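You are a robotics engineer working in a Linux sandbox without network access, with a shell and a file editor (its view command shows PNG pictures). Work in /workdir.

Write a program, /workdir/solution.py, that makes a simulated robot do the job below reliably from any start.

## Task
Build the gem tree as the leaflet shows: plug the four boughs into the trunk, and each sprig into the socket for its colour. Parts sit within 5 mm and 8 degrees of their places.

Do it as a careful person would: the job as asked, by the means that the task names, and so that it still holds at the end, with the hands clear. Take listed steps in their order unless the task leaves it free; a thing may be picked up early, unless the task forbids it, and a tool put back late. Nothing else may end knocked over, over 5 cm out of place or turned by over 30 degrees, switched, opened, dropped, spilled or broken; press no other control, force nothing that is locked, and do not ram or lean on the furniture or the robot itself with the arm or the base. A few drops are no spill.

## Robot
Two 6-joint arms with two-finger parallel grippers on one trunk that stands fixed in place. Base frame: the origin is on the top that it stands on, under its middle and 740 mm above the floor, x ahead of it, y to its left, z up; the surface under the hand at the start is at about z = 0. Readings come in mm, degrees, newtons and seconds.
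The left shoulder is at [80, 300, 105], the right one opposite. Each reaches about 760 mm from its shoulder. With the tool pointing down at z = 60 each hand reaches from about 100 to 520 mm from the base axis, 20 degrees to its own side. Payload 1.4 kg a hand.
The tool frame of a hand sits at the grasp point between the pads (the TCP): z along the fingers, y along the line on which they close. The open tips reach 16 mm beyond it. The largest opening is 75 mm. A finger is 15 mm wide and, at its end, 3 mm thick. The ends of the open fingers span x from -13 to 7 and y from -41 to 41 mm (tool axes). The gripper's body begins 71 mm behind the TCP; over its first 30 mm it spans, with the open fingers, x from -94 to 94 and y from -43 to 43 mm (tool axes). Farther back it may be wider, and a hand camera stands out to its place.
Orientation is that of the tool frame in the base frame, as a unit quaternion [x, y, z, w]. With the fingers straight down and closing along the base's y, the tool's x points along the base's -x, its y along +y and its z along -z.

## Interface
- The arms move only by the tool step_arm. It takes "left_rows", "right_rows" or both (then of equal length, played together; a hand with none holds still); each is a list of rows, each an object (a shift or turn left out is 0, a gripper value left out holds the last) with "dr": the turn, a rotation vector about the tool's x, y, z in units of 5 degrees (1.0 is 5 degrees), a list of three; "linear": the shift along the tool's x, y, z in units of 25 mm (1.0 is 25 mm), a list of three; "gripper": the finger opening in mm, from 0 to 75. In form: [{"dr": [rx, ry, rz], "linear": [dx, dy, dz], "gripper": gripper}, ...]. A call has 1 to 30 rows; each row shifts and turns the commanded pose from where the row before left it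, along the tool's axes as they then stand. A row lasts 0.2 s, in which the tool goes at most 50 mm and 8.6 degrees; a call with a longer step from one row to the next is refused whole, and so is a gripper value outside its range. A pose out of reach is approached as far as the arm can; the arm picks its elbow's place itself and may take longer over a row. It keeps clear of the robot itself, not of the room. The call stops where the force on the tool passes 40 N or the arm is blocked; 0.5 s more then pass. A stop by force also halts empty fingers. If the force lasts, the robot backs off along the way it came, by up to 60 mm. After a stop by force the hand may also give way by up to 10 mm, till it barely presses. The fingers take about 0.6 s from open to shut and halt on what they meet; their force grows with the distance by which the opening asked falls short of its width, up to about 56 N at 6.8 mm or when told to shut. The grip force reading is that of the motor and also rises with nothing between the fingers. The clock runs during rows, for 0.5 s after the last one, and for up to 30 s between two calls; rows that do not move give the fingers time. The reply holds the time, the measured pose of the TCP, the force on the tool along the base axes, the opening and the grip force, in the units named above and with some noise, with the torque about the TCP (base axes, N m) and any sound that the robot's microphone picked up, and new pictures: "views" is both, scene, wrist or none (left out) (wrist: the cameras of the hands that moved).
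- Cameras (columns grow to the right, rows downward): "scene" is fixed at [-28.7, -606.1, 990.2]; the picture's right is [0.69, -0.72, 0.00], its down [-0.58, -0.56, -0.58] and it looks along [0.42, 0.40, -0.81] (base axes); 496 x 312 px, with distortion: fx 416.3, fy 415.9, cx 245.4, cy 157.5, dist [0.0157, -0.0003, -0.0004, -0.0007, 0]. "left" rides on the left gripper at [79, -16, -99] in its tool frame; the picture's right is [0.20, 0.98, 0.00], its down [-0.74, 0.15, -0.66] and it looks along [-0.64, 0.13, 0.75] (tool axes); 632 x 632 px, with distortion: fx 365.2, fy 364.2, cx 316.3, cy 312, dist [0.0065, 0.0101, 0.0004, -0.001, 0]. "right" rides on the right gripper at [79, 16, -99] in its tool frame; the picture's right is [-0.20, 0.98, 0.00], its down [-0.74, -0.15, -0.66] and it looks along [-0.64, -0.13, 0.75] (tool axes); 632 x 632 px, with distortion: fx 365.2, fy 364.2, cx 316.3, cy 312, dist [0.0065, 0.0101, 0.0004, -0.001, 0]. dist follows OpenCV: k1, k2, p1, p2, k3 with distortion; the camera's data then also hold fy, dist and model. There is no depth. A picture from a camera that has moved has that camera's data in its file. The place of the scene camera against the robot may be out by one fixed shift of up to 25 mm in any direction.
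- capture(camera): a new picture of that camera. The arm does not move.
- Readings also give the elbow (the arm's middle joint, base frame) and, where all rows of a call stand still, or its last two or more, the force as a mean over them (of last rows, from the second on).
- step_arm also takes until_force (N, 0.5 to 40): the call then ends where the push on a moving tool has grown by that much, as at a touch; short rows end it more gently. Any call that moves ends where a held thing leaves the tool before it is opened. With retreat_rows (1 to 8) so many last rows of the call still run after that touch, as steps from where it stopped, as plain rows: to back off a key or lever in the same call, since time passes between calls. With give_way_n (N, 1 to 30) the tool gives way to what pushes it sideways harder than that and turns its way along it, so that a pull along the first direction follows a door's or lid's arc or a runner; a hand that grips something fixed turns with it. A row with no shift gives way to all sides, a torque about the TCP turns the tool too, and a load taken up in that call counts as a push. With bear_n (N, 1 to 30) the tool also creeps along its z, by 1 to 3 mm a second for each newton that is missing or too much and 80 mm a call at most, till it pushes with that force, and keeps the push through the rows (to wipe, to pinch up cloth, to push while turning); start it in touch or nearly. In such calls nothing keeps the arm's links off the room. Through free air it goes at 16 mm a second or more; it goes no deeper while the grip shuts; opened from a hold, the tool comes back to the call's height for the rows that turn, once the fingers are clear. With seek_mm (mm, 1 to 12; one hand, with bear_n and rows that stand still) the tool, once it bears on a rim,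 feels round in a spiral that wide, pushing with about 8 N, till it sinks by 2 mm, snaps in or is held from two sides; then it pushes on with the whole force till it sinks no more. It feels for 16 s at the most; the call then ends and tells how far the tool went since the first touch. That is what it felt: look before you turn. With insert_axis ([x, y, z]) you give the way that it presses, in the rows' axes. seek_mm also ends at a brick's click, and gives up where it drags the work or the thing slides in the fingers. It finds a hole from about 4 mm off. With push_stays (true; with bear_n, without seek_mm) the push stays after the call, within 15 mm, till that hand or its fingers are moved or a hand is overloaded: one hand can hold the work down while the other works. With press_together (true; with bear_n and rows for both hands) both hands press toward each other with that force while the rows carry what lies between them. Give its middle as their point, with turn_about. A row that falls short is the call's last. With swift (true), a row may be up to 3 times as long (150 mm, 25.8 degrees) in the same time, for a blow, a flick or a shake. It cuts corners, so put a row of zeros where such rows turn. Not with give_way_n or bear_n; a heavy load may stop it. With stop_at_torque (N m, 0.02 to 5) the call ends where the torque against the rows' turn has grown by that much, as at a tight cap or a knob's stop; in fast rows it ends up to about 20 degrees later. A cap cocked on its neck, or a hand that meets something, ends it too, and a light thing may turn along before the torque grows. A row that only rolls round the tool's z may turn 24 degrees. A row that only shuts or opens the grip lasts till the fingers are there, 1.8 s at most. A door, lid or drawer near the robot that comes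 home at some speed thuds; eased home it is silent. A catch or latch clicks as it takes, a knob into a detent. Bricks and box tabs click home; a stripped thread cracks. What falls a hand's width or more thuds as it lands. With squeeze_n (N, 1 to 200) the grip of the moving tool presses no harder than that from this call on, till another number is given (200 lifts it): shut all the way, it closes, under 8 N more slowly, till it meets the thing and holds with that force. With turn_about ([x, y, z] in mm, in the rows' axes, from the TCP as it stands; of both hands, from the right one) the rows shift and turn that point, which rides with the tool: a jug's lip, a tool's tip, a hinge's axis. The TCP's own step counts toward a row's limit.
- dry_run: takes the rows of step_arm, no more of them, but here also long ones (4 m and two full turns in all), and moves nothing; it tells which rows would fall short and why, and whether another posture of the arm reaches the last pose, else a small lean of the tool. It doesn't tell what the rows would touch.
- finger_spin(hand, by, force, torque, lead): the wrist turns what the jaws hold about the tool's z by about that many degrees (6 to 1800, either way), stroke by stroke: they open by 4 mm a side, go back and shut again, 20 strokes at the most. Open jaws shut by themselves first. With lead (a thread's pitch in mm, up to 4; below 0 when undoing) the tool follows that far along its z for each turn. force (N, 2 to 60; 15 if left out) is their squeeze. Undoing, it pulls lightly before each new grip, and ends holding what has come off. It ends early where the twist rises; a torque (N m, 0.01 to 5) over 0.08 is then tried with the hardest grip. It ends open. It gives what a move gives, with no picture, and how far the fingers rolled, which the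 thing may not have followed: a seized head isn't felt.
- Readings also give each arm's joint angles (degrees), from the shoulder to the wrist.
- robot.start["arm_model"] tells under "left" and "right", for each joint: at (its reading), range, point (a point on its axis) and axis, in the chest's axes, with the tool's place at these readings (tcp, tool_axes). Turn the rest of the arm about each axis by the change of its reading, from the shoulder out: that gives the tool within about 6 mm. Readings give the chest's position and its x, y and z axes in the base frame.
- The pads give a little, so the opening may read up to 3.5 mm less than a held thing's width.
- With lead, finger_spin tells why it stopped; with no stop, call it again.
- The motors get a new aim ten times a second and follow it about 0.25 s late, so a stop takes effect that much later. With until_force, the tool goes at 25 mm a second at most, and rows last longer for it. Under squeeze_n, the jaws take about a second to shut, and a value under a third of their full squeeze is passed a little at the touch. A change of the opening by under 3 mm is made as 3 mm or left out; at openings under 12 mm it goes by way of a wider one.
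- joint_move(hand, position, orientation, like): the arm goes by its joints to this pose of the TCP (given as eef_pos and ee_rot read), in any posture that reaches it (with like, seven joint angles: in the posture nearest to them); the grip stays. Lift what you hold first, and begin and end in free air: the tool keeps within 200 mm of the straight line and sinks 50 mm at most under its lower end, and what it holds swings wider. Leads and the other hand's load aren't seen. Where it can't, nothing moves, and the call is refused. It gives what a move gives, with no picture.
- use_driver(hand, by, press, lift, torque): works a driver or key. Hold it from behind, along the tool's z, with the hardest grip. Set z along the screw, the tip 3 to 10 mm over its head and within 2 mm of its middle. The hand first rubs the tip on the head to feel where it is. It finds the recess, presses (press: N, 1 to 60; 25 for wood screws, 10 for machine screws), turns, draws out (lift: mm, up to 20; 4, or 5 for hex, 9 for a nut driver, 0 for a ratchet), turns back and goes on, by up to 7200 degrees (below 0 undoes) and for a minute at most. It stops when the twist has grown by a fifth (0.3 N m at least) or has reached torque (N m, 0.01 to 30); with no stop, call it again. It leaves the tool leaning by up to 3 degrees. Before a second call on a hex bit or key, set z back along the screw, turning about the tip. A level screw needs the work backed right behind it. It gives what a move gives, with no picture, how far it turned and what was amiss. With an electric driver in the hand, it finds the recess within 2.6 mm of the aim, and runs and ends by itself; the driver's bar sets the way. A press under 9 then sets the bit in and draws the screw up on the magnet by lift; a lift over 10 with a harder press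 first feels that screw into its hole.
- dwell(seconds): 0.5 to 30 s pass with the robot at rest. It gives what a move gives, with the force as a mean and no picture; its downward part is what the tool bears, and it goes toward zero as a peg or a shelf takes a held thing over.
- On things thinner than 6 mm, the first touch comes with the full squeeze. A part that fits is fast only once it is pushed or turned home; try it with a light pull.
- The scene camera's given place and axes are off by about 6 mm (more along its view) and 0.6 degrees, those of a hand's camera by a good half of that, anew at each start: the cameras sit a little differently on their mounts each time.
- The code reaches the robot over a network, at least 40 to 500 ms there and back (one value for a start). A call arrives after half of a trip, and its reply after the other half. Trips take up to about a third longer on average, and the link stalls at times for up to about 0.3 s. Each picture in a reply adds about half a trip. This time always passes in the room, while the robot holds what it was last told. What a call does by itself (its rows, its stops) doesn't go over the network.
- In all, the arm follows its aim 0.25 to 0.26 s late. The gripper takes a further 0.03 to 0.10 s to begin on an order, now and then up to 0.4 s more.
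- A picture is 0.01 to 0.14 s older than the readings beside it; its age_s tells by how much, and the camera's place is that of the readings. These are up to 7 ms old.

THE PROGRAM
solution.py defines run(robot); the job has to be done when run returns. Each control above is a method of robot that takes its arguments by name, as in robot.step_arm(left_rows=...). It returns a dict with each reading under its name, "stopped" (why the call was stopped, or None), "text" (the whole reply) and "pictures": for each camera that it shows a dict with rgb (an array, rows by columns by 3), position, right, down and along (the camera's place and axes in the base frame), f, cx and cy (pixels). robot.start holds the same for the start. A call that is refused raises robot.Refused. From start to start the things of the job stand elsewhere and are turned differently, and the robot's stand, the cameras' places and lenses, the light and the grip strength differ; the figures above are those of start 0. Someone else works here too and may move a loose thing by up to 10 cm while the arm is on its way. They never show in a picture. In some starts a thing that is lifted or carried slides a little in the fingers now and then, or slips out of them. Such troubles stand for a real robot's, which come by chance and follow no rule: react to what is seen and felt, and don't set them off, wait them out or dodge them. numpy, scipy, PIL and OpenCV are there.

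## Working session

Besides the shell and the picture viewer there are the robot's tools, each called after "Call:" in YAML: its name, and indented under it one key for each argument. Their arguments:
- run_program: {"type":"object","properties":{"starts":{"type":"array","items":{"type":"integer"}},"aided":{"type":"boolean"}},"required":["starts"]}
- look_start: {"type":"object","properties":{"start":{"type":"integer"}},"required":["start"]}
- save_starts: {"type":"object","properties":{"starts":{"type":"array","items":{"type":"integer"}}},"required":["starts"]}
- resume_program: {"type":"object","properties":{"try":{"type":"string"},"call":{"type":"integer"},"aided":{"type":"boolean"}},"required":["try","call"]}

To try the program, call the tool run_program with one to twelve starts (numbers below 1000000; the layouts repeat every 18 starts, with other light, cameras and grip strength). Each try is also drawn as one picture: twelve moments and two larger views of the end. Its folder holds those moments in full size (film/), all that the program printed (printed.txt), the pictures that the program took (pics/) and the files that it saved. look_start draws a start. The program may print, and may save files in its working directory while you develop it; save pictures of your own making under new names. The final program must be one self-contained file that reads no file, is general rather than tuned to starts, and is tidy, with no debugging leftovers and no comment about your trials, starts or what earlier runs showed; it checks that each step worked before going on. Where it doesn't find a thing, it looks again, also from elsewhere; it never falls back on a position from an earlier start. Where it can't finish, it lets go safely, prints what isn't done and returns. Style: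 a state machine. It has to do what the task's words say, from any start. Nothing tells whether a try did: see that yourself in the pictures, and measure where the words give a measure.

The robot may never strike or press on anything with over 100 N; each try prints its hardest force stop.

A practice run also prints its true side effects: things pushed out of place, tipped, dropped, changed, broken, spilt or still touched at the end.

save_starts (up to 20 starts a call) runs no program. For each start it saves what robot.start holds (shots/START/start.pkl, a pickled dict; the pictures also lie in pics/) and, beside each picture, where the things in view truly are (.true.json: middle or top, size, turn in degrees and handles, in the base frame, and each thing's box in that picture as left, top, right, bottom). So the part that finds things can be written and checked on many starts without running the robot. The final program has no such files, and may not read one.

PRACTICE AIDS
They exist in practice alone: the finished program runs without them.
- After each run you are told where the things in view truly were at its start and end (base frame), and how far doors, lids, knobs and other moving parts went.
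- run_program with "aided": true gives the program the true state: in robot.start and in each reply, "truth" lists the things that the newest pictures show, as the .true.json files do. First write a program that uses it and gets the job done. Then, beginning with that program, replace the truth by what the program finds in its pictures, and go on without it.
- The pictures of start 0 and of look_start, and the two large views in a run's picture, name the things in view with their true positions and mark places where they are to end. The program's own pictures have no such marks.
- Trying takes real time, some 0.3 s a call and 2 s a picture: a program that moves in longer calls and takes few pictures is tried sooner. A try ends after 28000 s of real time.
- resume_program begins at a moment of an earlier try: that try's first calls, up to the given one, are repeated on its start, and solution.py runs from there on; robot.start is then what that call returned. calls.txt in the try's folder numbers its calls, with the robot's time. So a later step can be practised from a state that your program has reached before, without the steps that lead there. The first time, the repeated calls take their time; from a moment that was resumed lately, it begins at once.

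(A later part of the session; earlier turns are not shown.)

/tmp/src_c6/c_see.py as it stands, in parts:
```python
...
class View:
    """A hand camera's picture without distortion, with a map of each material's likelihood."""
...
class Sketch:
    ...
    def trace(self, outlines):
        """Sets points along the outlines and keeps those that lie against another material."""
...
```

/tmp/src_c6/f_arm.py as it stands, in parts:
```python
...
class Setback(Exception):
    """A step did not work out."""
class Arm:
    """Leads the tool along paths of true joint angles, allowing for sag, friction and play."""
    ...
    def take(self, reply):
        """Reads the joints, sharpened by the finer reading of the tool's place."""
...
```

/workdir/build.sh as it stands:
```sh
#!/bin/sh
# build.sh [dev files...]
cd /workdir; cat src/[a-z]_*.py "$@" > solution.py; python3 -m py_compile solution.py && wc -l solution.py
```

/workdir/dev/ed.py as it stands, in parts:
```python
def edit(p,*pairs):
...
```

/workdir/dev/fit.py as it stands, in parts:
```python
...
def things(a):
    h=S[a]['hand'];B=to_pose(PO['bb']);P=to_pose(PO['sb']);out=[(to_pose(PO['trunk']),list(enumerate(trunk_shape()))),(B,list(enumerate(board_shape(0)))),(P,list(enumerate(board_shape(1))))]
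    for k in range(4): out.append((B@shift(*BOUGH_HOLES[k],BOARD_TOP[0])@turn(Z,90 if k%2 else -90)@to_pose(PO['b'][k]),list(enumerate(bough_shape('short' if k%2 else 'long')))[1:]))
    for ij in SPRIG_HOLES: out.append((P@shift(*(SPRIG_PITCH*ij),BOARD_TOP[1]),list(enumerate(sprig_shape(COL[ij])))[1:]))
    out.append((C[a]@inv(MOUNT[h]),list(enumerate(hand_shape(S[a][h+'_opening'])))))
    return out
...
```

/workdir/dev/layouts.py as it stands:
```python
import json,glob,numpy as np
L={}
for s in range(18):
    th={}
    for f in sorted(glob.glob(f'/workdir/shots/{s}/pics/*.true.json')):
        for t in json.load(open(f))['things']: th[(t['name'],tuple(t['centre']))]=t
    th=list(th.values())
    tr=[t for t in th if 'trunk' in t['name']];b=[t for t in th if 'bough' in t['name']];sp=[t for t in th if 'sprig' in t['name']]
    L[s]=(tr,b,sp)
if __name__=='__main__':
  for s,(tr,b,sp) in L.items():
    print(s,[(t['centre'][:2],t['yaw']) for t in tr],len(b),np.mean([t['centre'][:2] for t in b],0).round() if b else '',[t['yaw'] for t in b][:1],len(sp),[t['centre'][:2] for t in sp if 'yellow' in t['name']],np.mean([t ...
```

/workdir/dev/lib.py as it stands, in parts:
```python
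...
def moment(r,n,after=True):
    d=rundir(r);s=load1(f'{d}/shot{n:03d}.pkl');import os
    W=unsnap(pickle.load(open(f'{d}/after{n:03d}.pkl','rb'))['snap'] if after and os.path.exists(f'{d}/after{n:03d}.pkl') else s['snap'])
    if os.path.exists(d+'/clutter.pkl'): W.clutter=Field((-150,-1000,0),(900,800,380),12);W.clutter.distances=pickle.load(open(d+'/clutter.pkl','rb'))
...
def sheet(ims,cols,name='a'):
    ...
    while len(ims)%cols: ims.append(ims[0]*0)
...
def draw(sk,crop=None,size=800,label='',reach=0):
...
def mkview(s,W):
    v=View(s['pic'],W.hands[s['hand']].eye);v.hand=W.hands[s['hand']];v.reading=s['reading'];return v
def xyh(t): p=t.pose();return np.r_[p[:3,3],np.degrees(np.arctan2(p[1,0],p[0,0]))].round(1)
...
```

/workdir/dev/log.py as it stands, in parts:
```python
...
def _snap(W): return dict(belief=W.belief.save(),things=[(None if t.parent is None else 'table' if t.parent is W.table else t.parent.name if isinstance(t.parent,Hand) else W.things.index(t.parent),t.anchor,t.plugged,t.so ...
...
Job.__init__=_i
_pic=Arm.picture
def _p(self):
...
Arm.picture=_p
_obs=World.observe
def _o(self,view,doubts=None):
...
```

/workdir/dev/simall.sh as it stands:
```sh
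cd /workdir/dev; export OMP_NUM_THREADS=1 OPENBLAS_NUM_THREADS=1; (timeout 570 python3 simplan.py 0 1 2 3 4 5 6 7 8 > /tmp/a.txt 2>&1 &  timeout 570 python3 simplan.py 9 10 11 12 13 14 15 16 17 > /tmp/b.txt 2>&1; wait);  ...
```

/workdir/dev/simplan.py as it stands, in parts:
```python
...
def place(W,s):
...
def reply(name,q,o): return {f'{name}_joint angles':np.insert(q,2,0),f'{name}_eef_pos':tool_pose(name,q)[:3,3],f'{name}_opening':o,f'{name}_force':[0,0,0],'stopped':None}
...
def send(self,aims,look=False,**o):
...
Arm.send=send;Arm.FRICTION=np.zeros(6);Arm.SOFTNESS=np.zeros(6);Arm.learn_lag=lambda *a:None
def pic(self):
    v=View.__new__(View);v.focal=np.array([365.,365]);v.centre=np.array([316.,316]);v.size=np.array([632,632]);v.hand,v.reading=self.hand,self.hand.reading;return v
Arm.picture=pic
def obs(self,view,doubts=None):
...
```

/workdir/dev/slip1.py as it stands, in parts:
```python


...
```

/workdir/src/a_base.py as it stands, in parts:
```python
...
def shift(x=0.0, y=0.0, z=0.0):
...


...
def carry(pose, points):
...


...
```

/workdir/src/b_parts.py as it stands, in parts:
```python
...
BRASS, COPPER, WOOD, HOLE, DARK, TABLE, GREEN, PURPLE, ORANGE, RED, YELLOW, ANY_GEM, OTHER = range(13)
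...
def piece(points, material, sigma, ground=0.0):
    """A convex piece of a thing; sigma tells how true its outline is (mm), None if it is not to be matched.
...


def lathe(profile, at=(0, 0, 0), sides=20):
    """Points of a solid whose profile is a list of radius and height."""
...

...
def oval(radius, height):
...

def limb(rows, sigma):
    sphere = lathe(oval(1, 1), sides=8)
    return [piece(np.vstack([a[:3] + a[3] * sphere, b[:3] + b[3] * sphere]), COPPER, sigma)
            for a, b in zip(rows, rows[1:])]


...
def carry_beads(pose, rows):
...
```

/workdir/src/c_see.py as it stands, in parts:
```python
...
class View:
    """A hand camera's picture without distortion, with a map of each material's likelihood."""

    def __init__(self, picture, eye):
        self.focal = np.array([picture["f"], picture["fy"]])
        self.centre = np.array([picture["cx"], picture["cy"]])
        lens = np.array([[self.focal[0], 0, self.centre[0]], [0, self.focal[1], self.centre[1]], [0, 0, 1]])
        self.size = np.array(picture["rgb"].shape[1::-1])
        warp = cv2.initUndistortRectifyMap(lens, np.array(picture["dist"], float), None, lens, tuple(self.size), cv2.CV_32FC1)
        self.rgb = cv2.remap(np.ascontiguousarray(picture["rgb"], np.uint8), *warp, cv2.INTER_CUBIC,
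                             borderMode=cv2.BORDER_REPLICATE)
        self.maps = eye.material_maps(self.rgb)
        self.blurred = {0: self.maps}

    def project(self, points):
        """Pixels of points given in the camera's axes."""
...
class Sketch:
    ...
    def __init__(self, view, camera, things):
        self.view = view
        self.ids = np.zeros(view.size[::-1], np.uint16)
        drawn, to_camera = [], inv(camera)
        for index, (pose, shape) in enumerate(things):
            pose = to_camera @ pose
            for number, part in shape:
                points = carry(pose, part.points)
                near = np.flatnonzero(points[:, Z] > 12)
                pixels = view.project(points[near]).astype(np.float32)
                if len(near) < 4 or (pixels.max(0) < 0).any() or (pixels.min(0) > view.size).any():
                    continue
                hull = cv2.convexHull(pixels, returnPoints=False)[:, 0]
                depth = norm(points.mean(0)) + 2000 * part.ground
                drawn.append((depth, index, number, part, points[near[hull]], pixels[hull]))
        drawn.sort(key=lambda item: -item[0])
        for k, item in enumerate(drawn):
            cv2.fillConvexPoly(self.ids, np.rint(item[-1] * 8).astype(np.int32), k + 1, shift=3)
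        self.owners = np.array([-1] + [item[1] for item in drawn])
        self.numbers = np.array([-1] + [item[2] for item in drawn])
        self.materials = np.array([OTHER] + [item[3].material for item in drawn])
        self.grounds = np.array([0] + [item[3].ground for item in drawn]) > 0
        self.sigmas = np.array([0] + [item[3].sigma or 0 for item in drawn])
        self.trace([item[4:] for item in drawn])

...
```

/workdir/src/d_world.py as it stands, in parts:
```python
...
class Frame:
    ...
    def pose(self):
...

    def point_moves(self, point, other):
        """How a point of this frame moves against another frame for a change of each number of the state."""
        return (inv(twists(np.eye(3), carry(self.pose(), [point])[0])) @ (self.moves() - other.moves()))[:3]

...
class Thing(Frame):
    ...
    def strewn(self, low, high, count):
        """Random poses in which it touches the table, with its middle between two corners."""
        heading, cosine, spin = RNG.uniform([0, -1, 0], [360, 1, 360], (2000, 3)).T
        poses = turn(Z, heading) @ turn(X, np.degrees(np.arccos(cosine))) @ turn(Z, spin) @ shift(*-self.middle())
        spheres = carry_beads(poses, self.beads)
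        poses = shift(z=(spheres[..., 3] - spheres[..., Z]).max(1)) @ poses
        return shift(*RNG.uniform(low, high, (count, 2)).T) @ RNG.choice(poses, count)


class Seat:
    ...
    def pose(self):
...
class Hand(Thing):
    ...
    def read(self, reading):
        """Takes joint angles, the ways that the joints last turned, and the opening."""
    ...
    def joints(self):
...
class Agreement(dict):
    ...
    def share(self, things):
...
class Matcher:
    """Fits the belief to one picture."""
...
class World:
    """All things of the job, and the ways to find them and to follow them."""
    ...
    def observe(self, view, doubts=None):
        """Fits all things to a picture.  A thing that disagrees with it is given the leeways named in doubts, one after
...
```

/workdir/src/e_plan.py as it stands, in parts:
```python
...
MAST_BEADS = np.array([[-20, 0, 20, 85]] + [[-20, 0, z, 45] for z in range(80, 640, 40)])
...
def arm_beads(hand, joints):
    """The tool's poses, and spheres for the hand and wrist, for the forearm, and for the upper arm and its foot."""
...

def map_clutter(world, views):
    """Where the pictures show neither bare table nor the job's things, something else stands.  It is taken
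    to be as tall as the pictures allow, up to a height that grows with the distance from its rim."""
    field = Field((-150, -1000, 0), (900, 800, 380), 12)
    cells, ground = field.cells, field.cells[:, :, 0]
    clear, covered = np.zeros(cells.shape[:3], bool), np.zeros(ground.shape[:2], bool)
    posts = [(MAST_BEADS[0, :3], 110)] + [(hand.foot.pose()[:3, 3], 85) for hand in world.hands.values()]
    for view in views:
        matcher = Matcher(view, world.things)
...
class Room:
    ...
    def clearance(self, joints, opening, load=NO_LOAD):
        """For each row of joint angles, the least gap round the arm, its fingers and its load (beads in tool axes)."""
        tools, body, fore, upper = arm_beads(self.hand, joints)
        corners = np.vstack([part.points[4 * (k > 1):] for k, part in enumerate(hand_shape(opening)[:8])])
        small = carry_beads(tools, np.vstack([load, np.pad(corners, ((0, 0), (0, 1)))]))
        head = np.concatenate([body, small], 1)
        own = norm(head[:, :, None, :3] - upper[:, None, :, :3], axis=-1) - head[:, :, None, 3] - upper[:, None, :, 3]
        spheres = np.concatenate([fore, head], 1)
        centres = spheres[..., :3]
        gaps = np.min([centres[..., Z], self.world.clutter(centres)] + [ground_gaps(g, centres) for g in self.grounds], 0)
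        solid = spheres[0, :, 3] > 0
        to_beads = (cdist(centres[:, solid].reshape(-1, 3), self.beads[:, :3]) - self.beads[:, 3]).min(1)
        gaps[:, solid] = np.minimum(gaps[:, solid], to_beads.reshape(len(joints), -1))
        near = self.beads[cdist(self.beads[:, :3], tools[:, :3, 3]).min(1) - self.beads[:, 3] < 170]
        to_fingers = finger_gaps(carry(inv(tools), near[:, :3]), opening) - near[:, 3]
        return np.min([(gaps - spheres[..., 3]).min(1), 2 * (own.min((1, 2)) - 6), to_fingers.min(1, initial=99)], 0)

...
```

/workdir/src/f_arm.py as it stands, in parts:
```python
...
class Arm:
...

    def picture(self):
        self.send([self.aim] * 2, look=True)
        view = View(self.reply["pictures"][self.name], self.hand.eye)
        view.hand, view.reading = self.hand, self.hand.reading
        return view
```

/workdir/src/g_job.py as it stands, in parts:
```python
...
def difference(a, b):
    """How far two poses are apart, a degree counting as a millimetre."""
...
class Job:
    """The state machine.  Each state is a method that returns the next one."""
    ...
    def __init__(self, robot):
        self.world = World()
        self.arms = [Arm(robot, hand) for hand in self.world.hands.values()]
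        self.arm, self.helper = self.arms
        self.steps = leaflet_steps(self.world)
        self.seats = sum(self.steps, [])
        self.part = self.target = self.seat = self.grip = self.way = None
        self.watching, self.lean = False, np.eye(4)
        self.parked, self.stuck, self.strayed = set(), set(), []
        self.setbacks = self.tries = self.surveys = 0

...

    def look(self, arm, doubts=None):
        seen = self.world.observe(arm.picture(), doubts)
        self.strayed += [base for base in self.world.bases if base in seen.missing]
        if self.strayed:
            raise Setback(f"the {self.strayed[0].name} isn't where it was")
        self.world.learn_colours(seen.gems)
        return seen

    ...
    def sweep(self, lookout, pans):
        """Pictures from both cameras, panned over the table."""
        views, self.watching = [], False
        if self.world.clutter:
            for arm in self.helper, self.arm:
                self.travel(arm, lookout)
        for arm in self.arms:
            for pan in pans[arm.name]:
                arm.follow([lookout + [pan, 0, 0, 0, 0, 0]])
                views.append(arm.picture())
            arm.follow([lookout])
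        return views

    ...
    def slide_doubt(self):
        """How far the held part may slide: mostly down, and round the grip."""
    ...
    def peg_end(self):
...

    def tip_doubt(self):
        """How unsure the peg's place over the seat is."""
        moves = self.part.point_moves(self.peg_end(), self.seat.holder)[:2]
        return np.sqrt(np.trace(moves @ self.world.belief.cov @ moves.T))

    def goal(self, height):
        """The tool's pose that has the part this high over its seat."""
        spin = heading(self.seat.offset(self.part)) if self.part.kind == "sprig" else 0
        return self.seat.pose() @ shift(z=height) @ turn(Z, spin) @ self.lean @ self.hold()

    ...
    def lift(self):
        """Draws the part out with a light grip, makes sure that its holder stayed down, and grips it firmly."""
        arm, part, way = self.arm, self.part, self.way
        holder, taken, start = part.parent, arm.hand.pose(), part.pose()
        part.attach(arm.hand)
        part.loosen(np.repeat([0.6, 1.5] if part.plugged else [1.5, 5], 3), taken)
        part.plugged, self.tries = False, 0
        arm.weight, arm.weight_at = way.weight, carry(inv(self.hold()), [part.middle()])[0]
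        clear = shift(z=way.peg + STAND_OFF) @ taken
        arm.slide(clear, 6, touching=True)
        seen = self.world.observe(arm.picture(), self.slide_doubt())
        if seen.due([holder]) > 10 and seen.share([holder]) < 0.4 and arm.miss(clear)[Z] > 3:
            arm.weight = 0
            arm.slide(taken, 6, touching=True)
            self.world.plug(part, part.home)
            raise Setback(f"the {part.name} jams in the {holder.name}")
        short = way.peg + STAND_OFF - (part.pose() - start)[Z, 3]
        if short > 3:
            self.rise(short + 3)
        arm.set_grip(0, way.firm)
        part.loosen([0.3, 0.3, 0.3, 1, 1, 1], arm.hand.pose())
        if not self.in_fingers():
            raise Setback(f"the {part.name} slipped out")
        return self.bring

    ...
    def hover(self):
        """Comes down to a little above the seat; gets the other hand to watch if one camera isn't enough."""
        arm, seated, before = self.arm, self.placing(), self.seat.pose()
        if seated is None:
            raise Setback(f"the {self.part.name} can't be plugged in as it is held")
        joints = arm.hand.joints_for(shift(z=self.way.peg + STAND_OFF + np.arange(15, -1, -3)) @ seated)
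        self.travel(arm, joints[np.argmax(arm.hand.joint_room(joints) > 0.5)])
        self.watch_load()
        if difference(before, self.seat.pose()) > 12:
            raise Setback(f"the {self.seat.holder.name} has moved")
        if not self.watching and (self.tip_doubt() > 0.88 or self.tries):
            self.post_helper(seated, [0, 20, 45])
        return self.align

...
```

```bash
cd /workdir; cp -r src /tmp/src_ctx7; cat > /tmp/e1.py <<'EOF'
import sys; sys.path.insert(0,'/workdir/dev')
from ed import edit
edit('src/b_parts.py',
('''def limb(rows, sigma):
    sphere = lathe(oval(1, 1), sides=8)
    return [piece(np.vstack([a[:3] + a[3] * sphere, b[:3] + b[3] * sphere]), COPPER, sigma)
            for a, b in zip(rows, rows[1:])]
''','''def spheres(rows):
    """Points on spheres that are given as rows of x, y, z and radius."""
    return rows[:, None, :3] + rows[:, None, 3:] * lathe(oval(1, 1), sides=8)


def limb(rows, sigma):
    return [piece(np.vstack(ends), COPPER, sigma) for ends in zip(spheres(rows), spheres(rows[1:]))]
'''))
edit('src/c_see.py',
('''        self.blurred = {0: self.maps}
''','''        self.blurred = {0: self.maps}
        self.hand, self.reading, self.blinds = hand, hand.reading, blinds
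'''),
('''    """A hand camera's picture without distortion, with a map of each material's likelihood."""

    def __init__(self, picture, eye):
''','''    """A hand camera's picture without distortion, with a map of each material's likelihood.
    Its blinds are the pieces of the robot that may have stood in the way."""

    def __init__(self, picture, hand, blinds):
'''),
('self.maps = eye.material_maps','self.maps = hand.eye.material_maps'),
('''        for index, (pose, shape) in enumerate(things):''','''        for index, (pose, shape) in enumerate(things + [(np.eye(4), enumerate(view.blinds))]):'''))
edit('src/d_world.py',
('''        spheres = carry_beads(poses, self.beads)
        poses = shift(z=(spheres[..., 3] - spheres[..., Z]).max(1)) @ poses
''','''        turned = carry_beads(poses, self.beads)
        poses = shift(z=(turned[..., 3] - turned[..., Z]).max(1)) @ poses
'''),
('''
    def point_moves(self, point, other):''','''
    def point_moves(self, point, other):'''))
edit('src/e_plan.py',
('''def map_clutter(world, views):''','''def robot_pieces(hand, other):
    """What of the robot may hide things from a hand's camera, in the base frame."""
    tool, *links = arm_beads(other, other.joints())
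    rows = np.vstack([MAST_BEADS, *links, *arm_beads(hand, hand.joints())[2:]])
    return [piece(points, OTHER, None) for points in [*spheres(rows)] + [carry(tool, part.points) for part in other.shape]]


def map_clutter(world, views):'''),
('''        spheres = np.concatenate([fore, head], 1)
        centres = spheres[..., :3]
''','''        moving = np.concatenate([fore, head], 1)
        centres = moving[..., :3]
'''),
('solid = spheres[0, :, 3] > 0','solid = moving[0, :, 3] > 0'),
('(gaps - spheres[..., 3]).min(1)','(gaps - moving[..., 3]).min(1)'))
edit('src/f_arm.py',
(('''    def picture(self):''',None),'''    def picture(self):
        self.send([self.aim] * 2, look=True)
        return self.reply["pictures"][self.name]
'''))
edit('src/g_job.py',
('''        self.parked, self.stuck, self.strayed = set(), set(), []
''','''        self.parked, self.stuck, self.strayed, self.alarms = set(), set(), [], []
'''),
(('''    def look(self, arm, doubts=None):''','''        if self.strayed:
            raise Setback(f"the {self.strayed[0].name}'''),'''    def view(self, arm):
        picture, other = arm.picture(), self.helper if arm is self.arm else self.arm
        other.take(arm.reply)
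        return View(picture, arm.hand, robot_pieces(arm.hand, other.hand))

    def look(self, arm, doubts=None):
        """A board or trunk that is missed has strayed, unless it was missed from here before and found again in its place."""
        seen, eye = self.world.observe(self.view(arm), doubts), arm.hand.camera.pose()
        for base in set(self.world.bases) & set(seen.missing):
            if not any(difference(place, base.pose()) < 12 and difference(old_eye, eye) < 70 for place, old_eye in self.alarms):
                self.alarms.append((base.pose(), eye))
                self.strayed.append(base)
'''),
('views.append(arm.picture())','views.append(self.view(arm))'),
('self.world.observe(arm.picture(), self.slide_doubt())','self.world.observe(self.view(arm), self.slide_doubt())'),
(('''    def tip_doubt(self):''','''    def goal(self, height):'''),''),
('''"""Comes down to a little above the seat; gets the other hand to watch if one camera isn't enough."""''','''"""Comes down to a little above the seat, and gets the other hand to watch."""'''),
('if not self.watching and (self.tip_doubt() > 0.88 or self.tries):','if not self.watching:'))
edit('dev/log.py',
(('_pic=Arm.picture','_obs=World.observe'),'''_pic=Job.view
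def _p(j,self):
    v=_pic(j,self);_p.n=v.n=getattr(_p,'n',0)+1;p=dict(self.reply['pictures'][self.name]);p['rgb']=cv2.imencode('.png',np.ascontiguousarray(p['rgb']))[1]
    pickle.dump(dict(hand=self.name,pic=p,reading=self.hand.reading,t=self.reply['t'],snap=_snap(j.world),part=j.world.things.index(j.part) if j.part else None,truth=self.reply.get('truth')),open(f'shot{_p.n:03d}.pkl','wb'));return v
Job.view=_p
def _td(self):
    moves = self.part.point_moves(self.peg_end(), self.seat.holder)[:2]
    return np.sqrt(np.trace(moves @ self.world.belief.cov @ moves.T))
Job.tip_doubt=_td
'''))
edit('dev/lib.py',
('''    v=View(s['pic'],W.hands[s['hand']].eye);v.hand=W.hands[s['hand']];v.reading=s['reading'];return v''',
'''    h=W.hands[s['hand']];o=[x for x in W.hands.values() if x is not h][0]
    for n,x in W.hands.items(): x.read(s['snap']['readings'][n])
    return View(s['pic'],h,robot_pieces(h,o))'''))
edit('dev/simplan.py',
('def pic(self):','def pic(j,self):'),('v.hand,v.reading=self.hand,self.hand.reading;return v','v.hand,v.reading,v.blinds=self.hand,self.hand.reading,robot_pieces(self.hand,[a for a in j.arms if a is not self][0].hand);return v'),('Arm.picture=pic','Job.view=pic'))
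EOF
python3 /tmp/e1.py && ./build.sh && grep -n "SETBACK\|MISSING" runs/022_start11/log.txt | head -12; grep -n "SETBACK\|MISSING" runs/022_start100/log.txt | head
```

```text
2074 solution.py
332:   pic 107r all 0.55/398 MISSING trunk part 0.96/26 off [-1.6 -0.2 -1.8 -0.2  0.1  0.3]
333:  SETBACK the trunk isn't where it was
353:   pic 118r all 0.58/401 MISSING trunk part 0.96/26 off [-2.1 -0.4 -4.2 -0.1  0.6 -0.2]
354:  SETBACK the trunk isn't where it was
374:   pic 129r all 0.54/404 MISSING trunk part 0.94/26 off [-2.  -0.5 -3.6  0.3  0.4 -0.1]
375:  SETBACK the trunk isn't where it was
395:   pic 140r all 0.54/399 MISSING trunk part 0.96/26 off [-0.6 -0.5 -2.  -0.2  0.4 -0.5]
396:  SETBACK the trunk isn't where it was
416:   pic 151r all 0.48/393 MISSING trunk part 0.96/26 off [-0.7 -2.4 -3.   0.2  0.3  0.2]
417:  SETBACK the trunk isn't where it was
437:   pic 162r all 0.52/391 MISSING trunk part 0.96/26 off [-1.1 -0.8 -2.9 -0.4  0.1 -0.3]
438:  SETBACK the trunk isn't where it was
144:   pic 55r all 0.80/268 MISSING board of boughs part 0.94/20 off [-23.7  -0.2 -48.    0.6   0.3   0.4]
145:  SETBACK the board of boughs isn't where it was
170:   pic 74r all 0.80/268 MISSING board of boughs part 0.95/20 off [-22.9  -1.  -50.1   0.5   0.6  -0. ]
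171:  SETBACK the board of boughs isn't where it was
280:  SETBACK the green sprig didn't go home
296:  SETBACK the green sprig stands on the rim
```

```bash
cd /workdir/dev; cat > t6.py <<'EOF'
from lib import *
ims=[]
for a in sys.argv[1:]:
    r,n=a.split('/');W,v,p,s=moment(r,int(n),False)
    seen=W.observe(v);print(a,'missing',[t.name for t in seen.missing],'share %.2f'%seen.share(W.things))
    sk=Matcher(v,W.things).draw();im=draw(sk,None,500,a,4)
    m=cv2.resize((sk.owners==len(Matcher(v,W.things).things))[sk.ids].astype(np.uint8)[::-1,::-1].copy(),(500,500),interpolation=cv2.INTER_NEAREST)
    cv2.drawContours(im,cv2.findContours(m,cv2.RETR_LIST,cv2.CHAIN_APPROX_NONE)[0],-1,(0,0,255),1);ims.append(im)
sheet(ims,3)
EOF
grep -n "pic [0-9]*l.*tip" ../runs/022_start95/log.txt | head -5; python3 t6.py 22:11/107 22:100/55 22:95/1 22:95/4 22:95/7 22:95/$(grep "pic [0-9]*l.*tip" ../runs/022_start95/log.txt | sed -n 12p | sed 's/.*pic \([0-9]*\).*/\1/')
```

```text
60:   pic 24l all 0.80/413 part 0.79/167 holder 0.87/130 tip [ -6.3 -76.6 127.1] rot [-15.1   1.4   0.3] slid [ 0.6  0.2  1.4 -0.2  0.7 -0.1] doubt 0.50
63:   pic 26l all 0.75/346 part 0.69/117 holder 0.81/115 tip [-4.2  0.4 22.2] rot [ 0.3  0.4 -0.2] slid [ 0.6  0.2  1.2 -0.2  0.6 -0.1] doubt 0.14
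68:   pic 28l all 0.70/361 part 0.62/142 holder 0.74/106 tip [ 0.2 -0.1  2.6] rot [ 0.1 -0.2 -0.1] slid [ 0.6  0.2  1.2 -0.1  0.6 -0.1] doubt 0.15
72:   pic 30l all 0.68/363 part 0.66/136 holder 0.65/112 tip [ 0.1  0.5 -9.3] rot [ 0.4 -0.1 -0.3] slid [ 0.6  0.1  1.1 -0.2  0.5 -0.2] doubt 0.16
77:   pic 32l all 0.68/362 part 0.73/130 holder 0.56/117 tip [ -0.3   0.4 -19.7] rot [ 0.4  0.2 -0.6] slid [ 0.6  0.1  1.2 -0.3  0.1 -0.5] doubt 0.20
22:11/107 missing [] share 0.94
22:100/55 missing [] share 0.88
22:95/1 missing [] share 0.00
22:95/4 missing [] share 0.00
22:95/7 missing [] share 0.00
22:95/142 missing [] share 0.92
```

View /workdir/v/a.png

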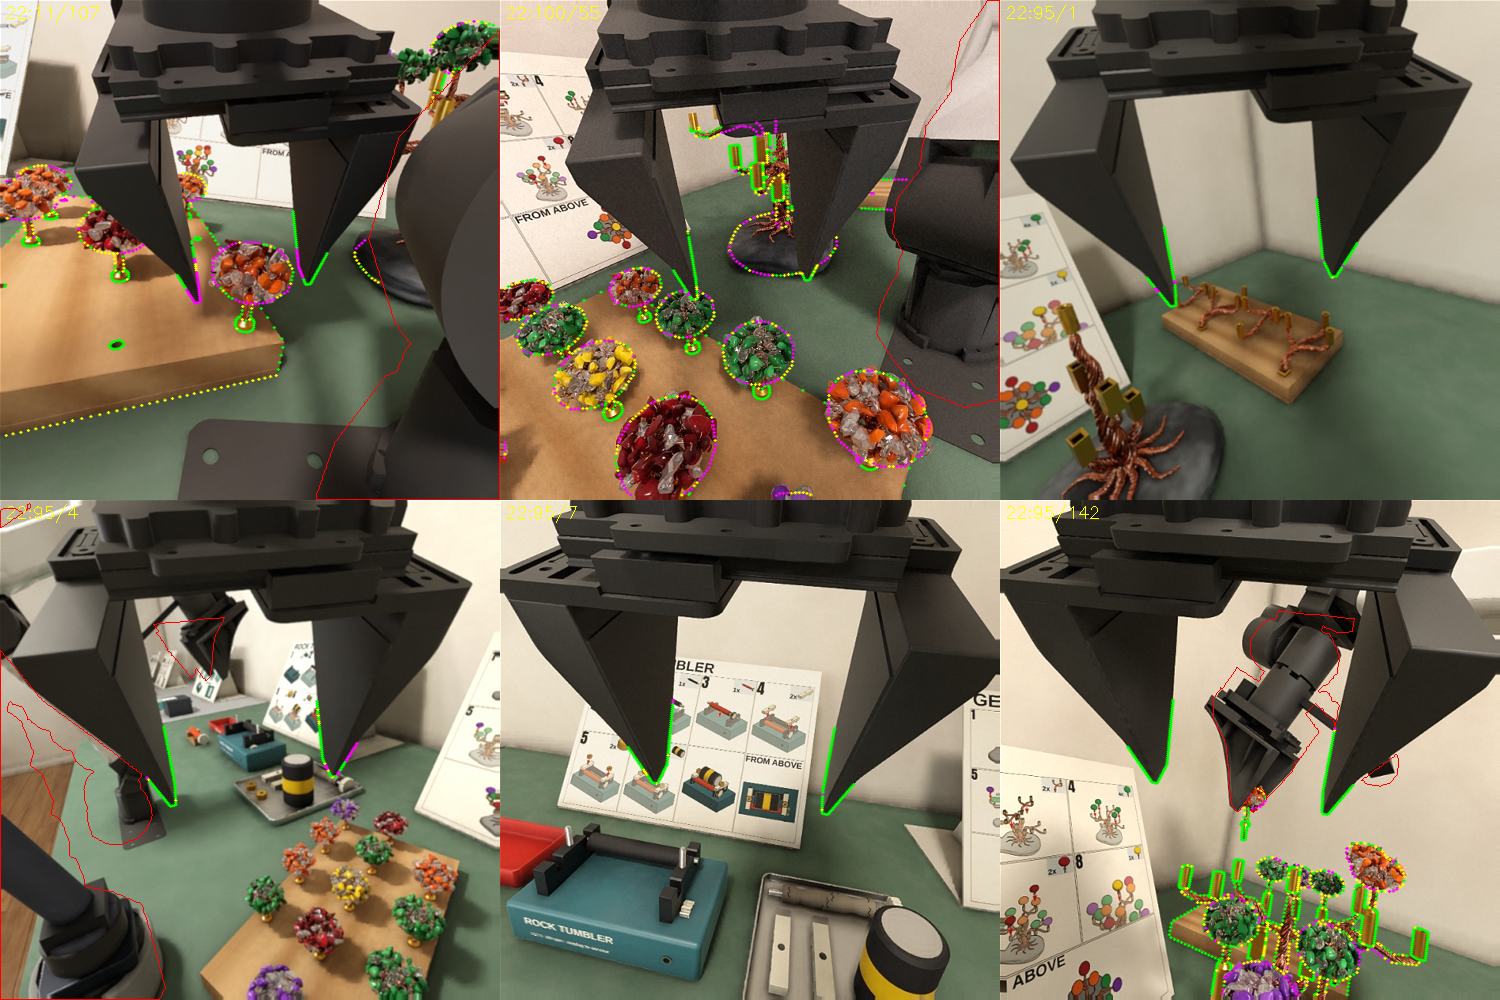

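```bash
cd /workdir/dev; nproc; export OMP_NUM_THREADS=1 OPENBLAS_NUM_THREADS=1; (timeout 280 python3 simplan.py 0 2 > /tmp/a.txt 2>&1 &  timeout 280 python3 simplan.py 11 5 > /tmp/b.txt 2>&1; wait); cat /tmp/a.txt /tmp/b.txt | cut -c1-400; cd ..; ./build.sh dev/log.py dev/slip1.py
```

```text
2
0  r12(3) r7(4) r6(5) r5(3) r3(3) r3(3) r3(4) r3(4) r8(4) r7(3) r3(3) r3(4) r3(3) r2(3) r7(6) r4(4) r2(3) 40
2  r13(3) r7(4) r7(3) r4(3) l4(3) r4(4) r4(4) l3(4) l8(4) r6(3) l5(3) r4(3) l3(3) l3(4) r12(3) l4(3) l3(3) 42
11  r13(6) r5(6) r6(5) r4(5) r3(6) r2(9) r2(4) r2(3) r6(3) r4(9) r6(5) r3(5) r2(7) r3(5) r4(6) r3(4) r1(5) 32
5  r8(5) r7(6) r9(6) r4(4) r3(6) r2(6) r2(3) r2(3) r6(3) r4(6) r2(5) r2(4) r2(6) r3(4) r4(4) r3(3) r1(5) 36
2156 solution.py
```

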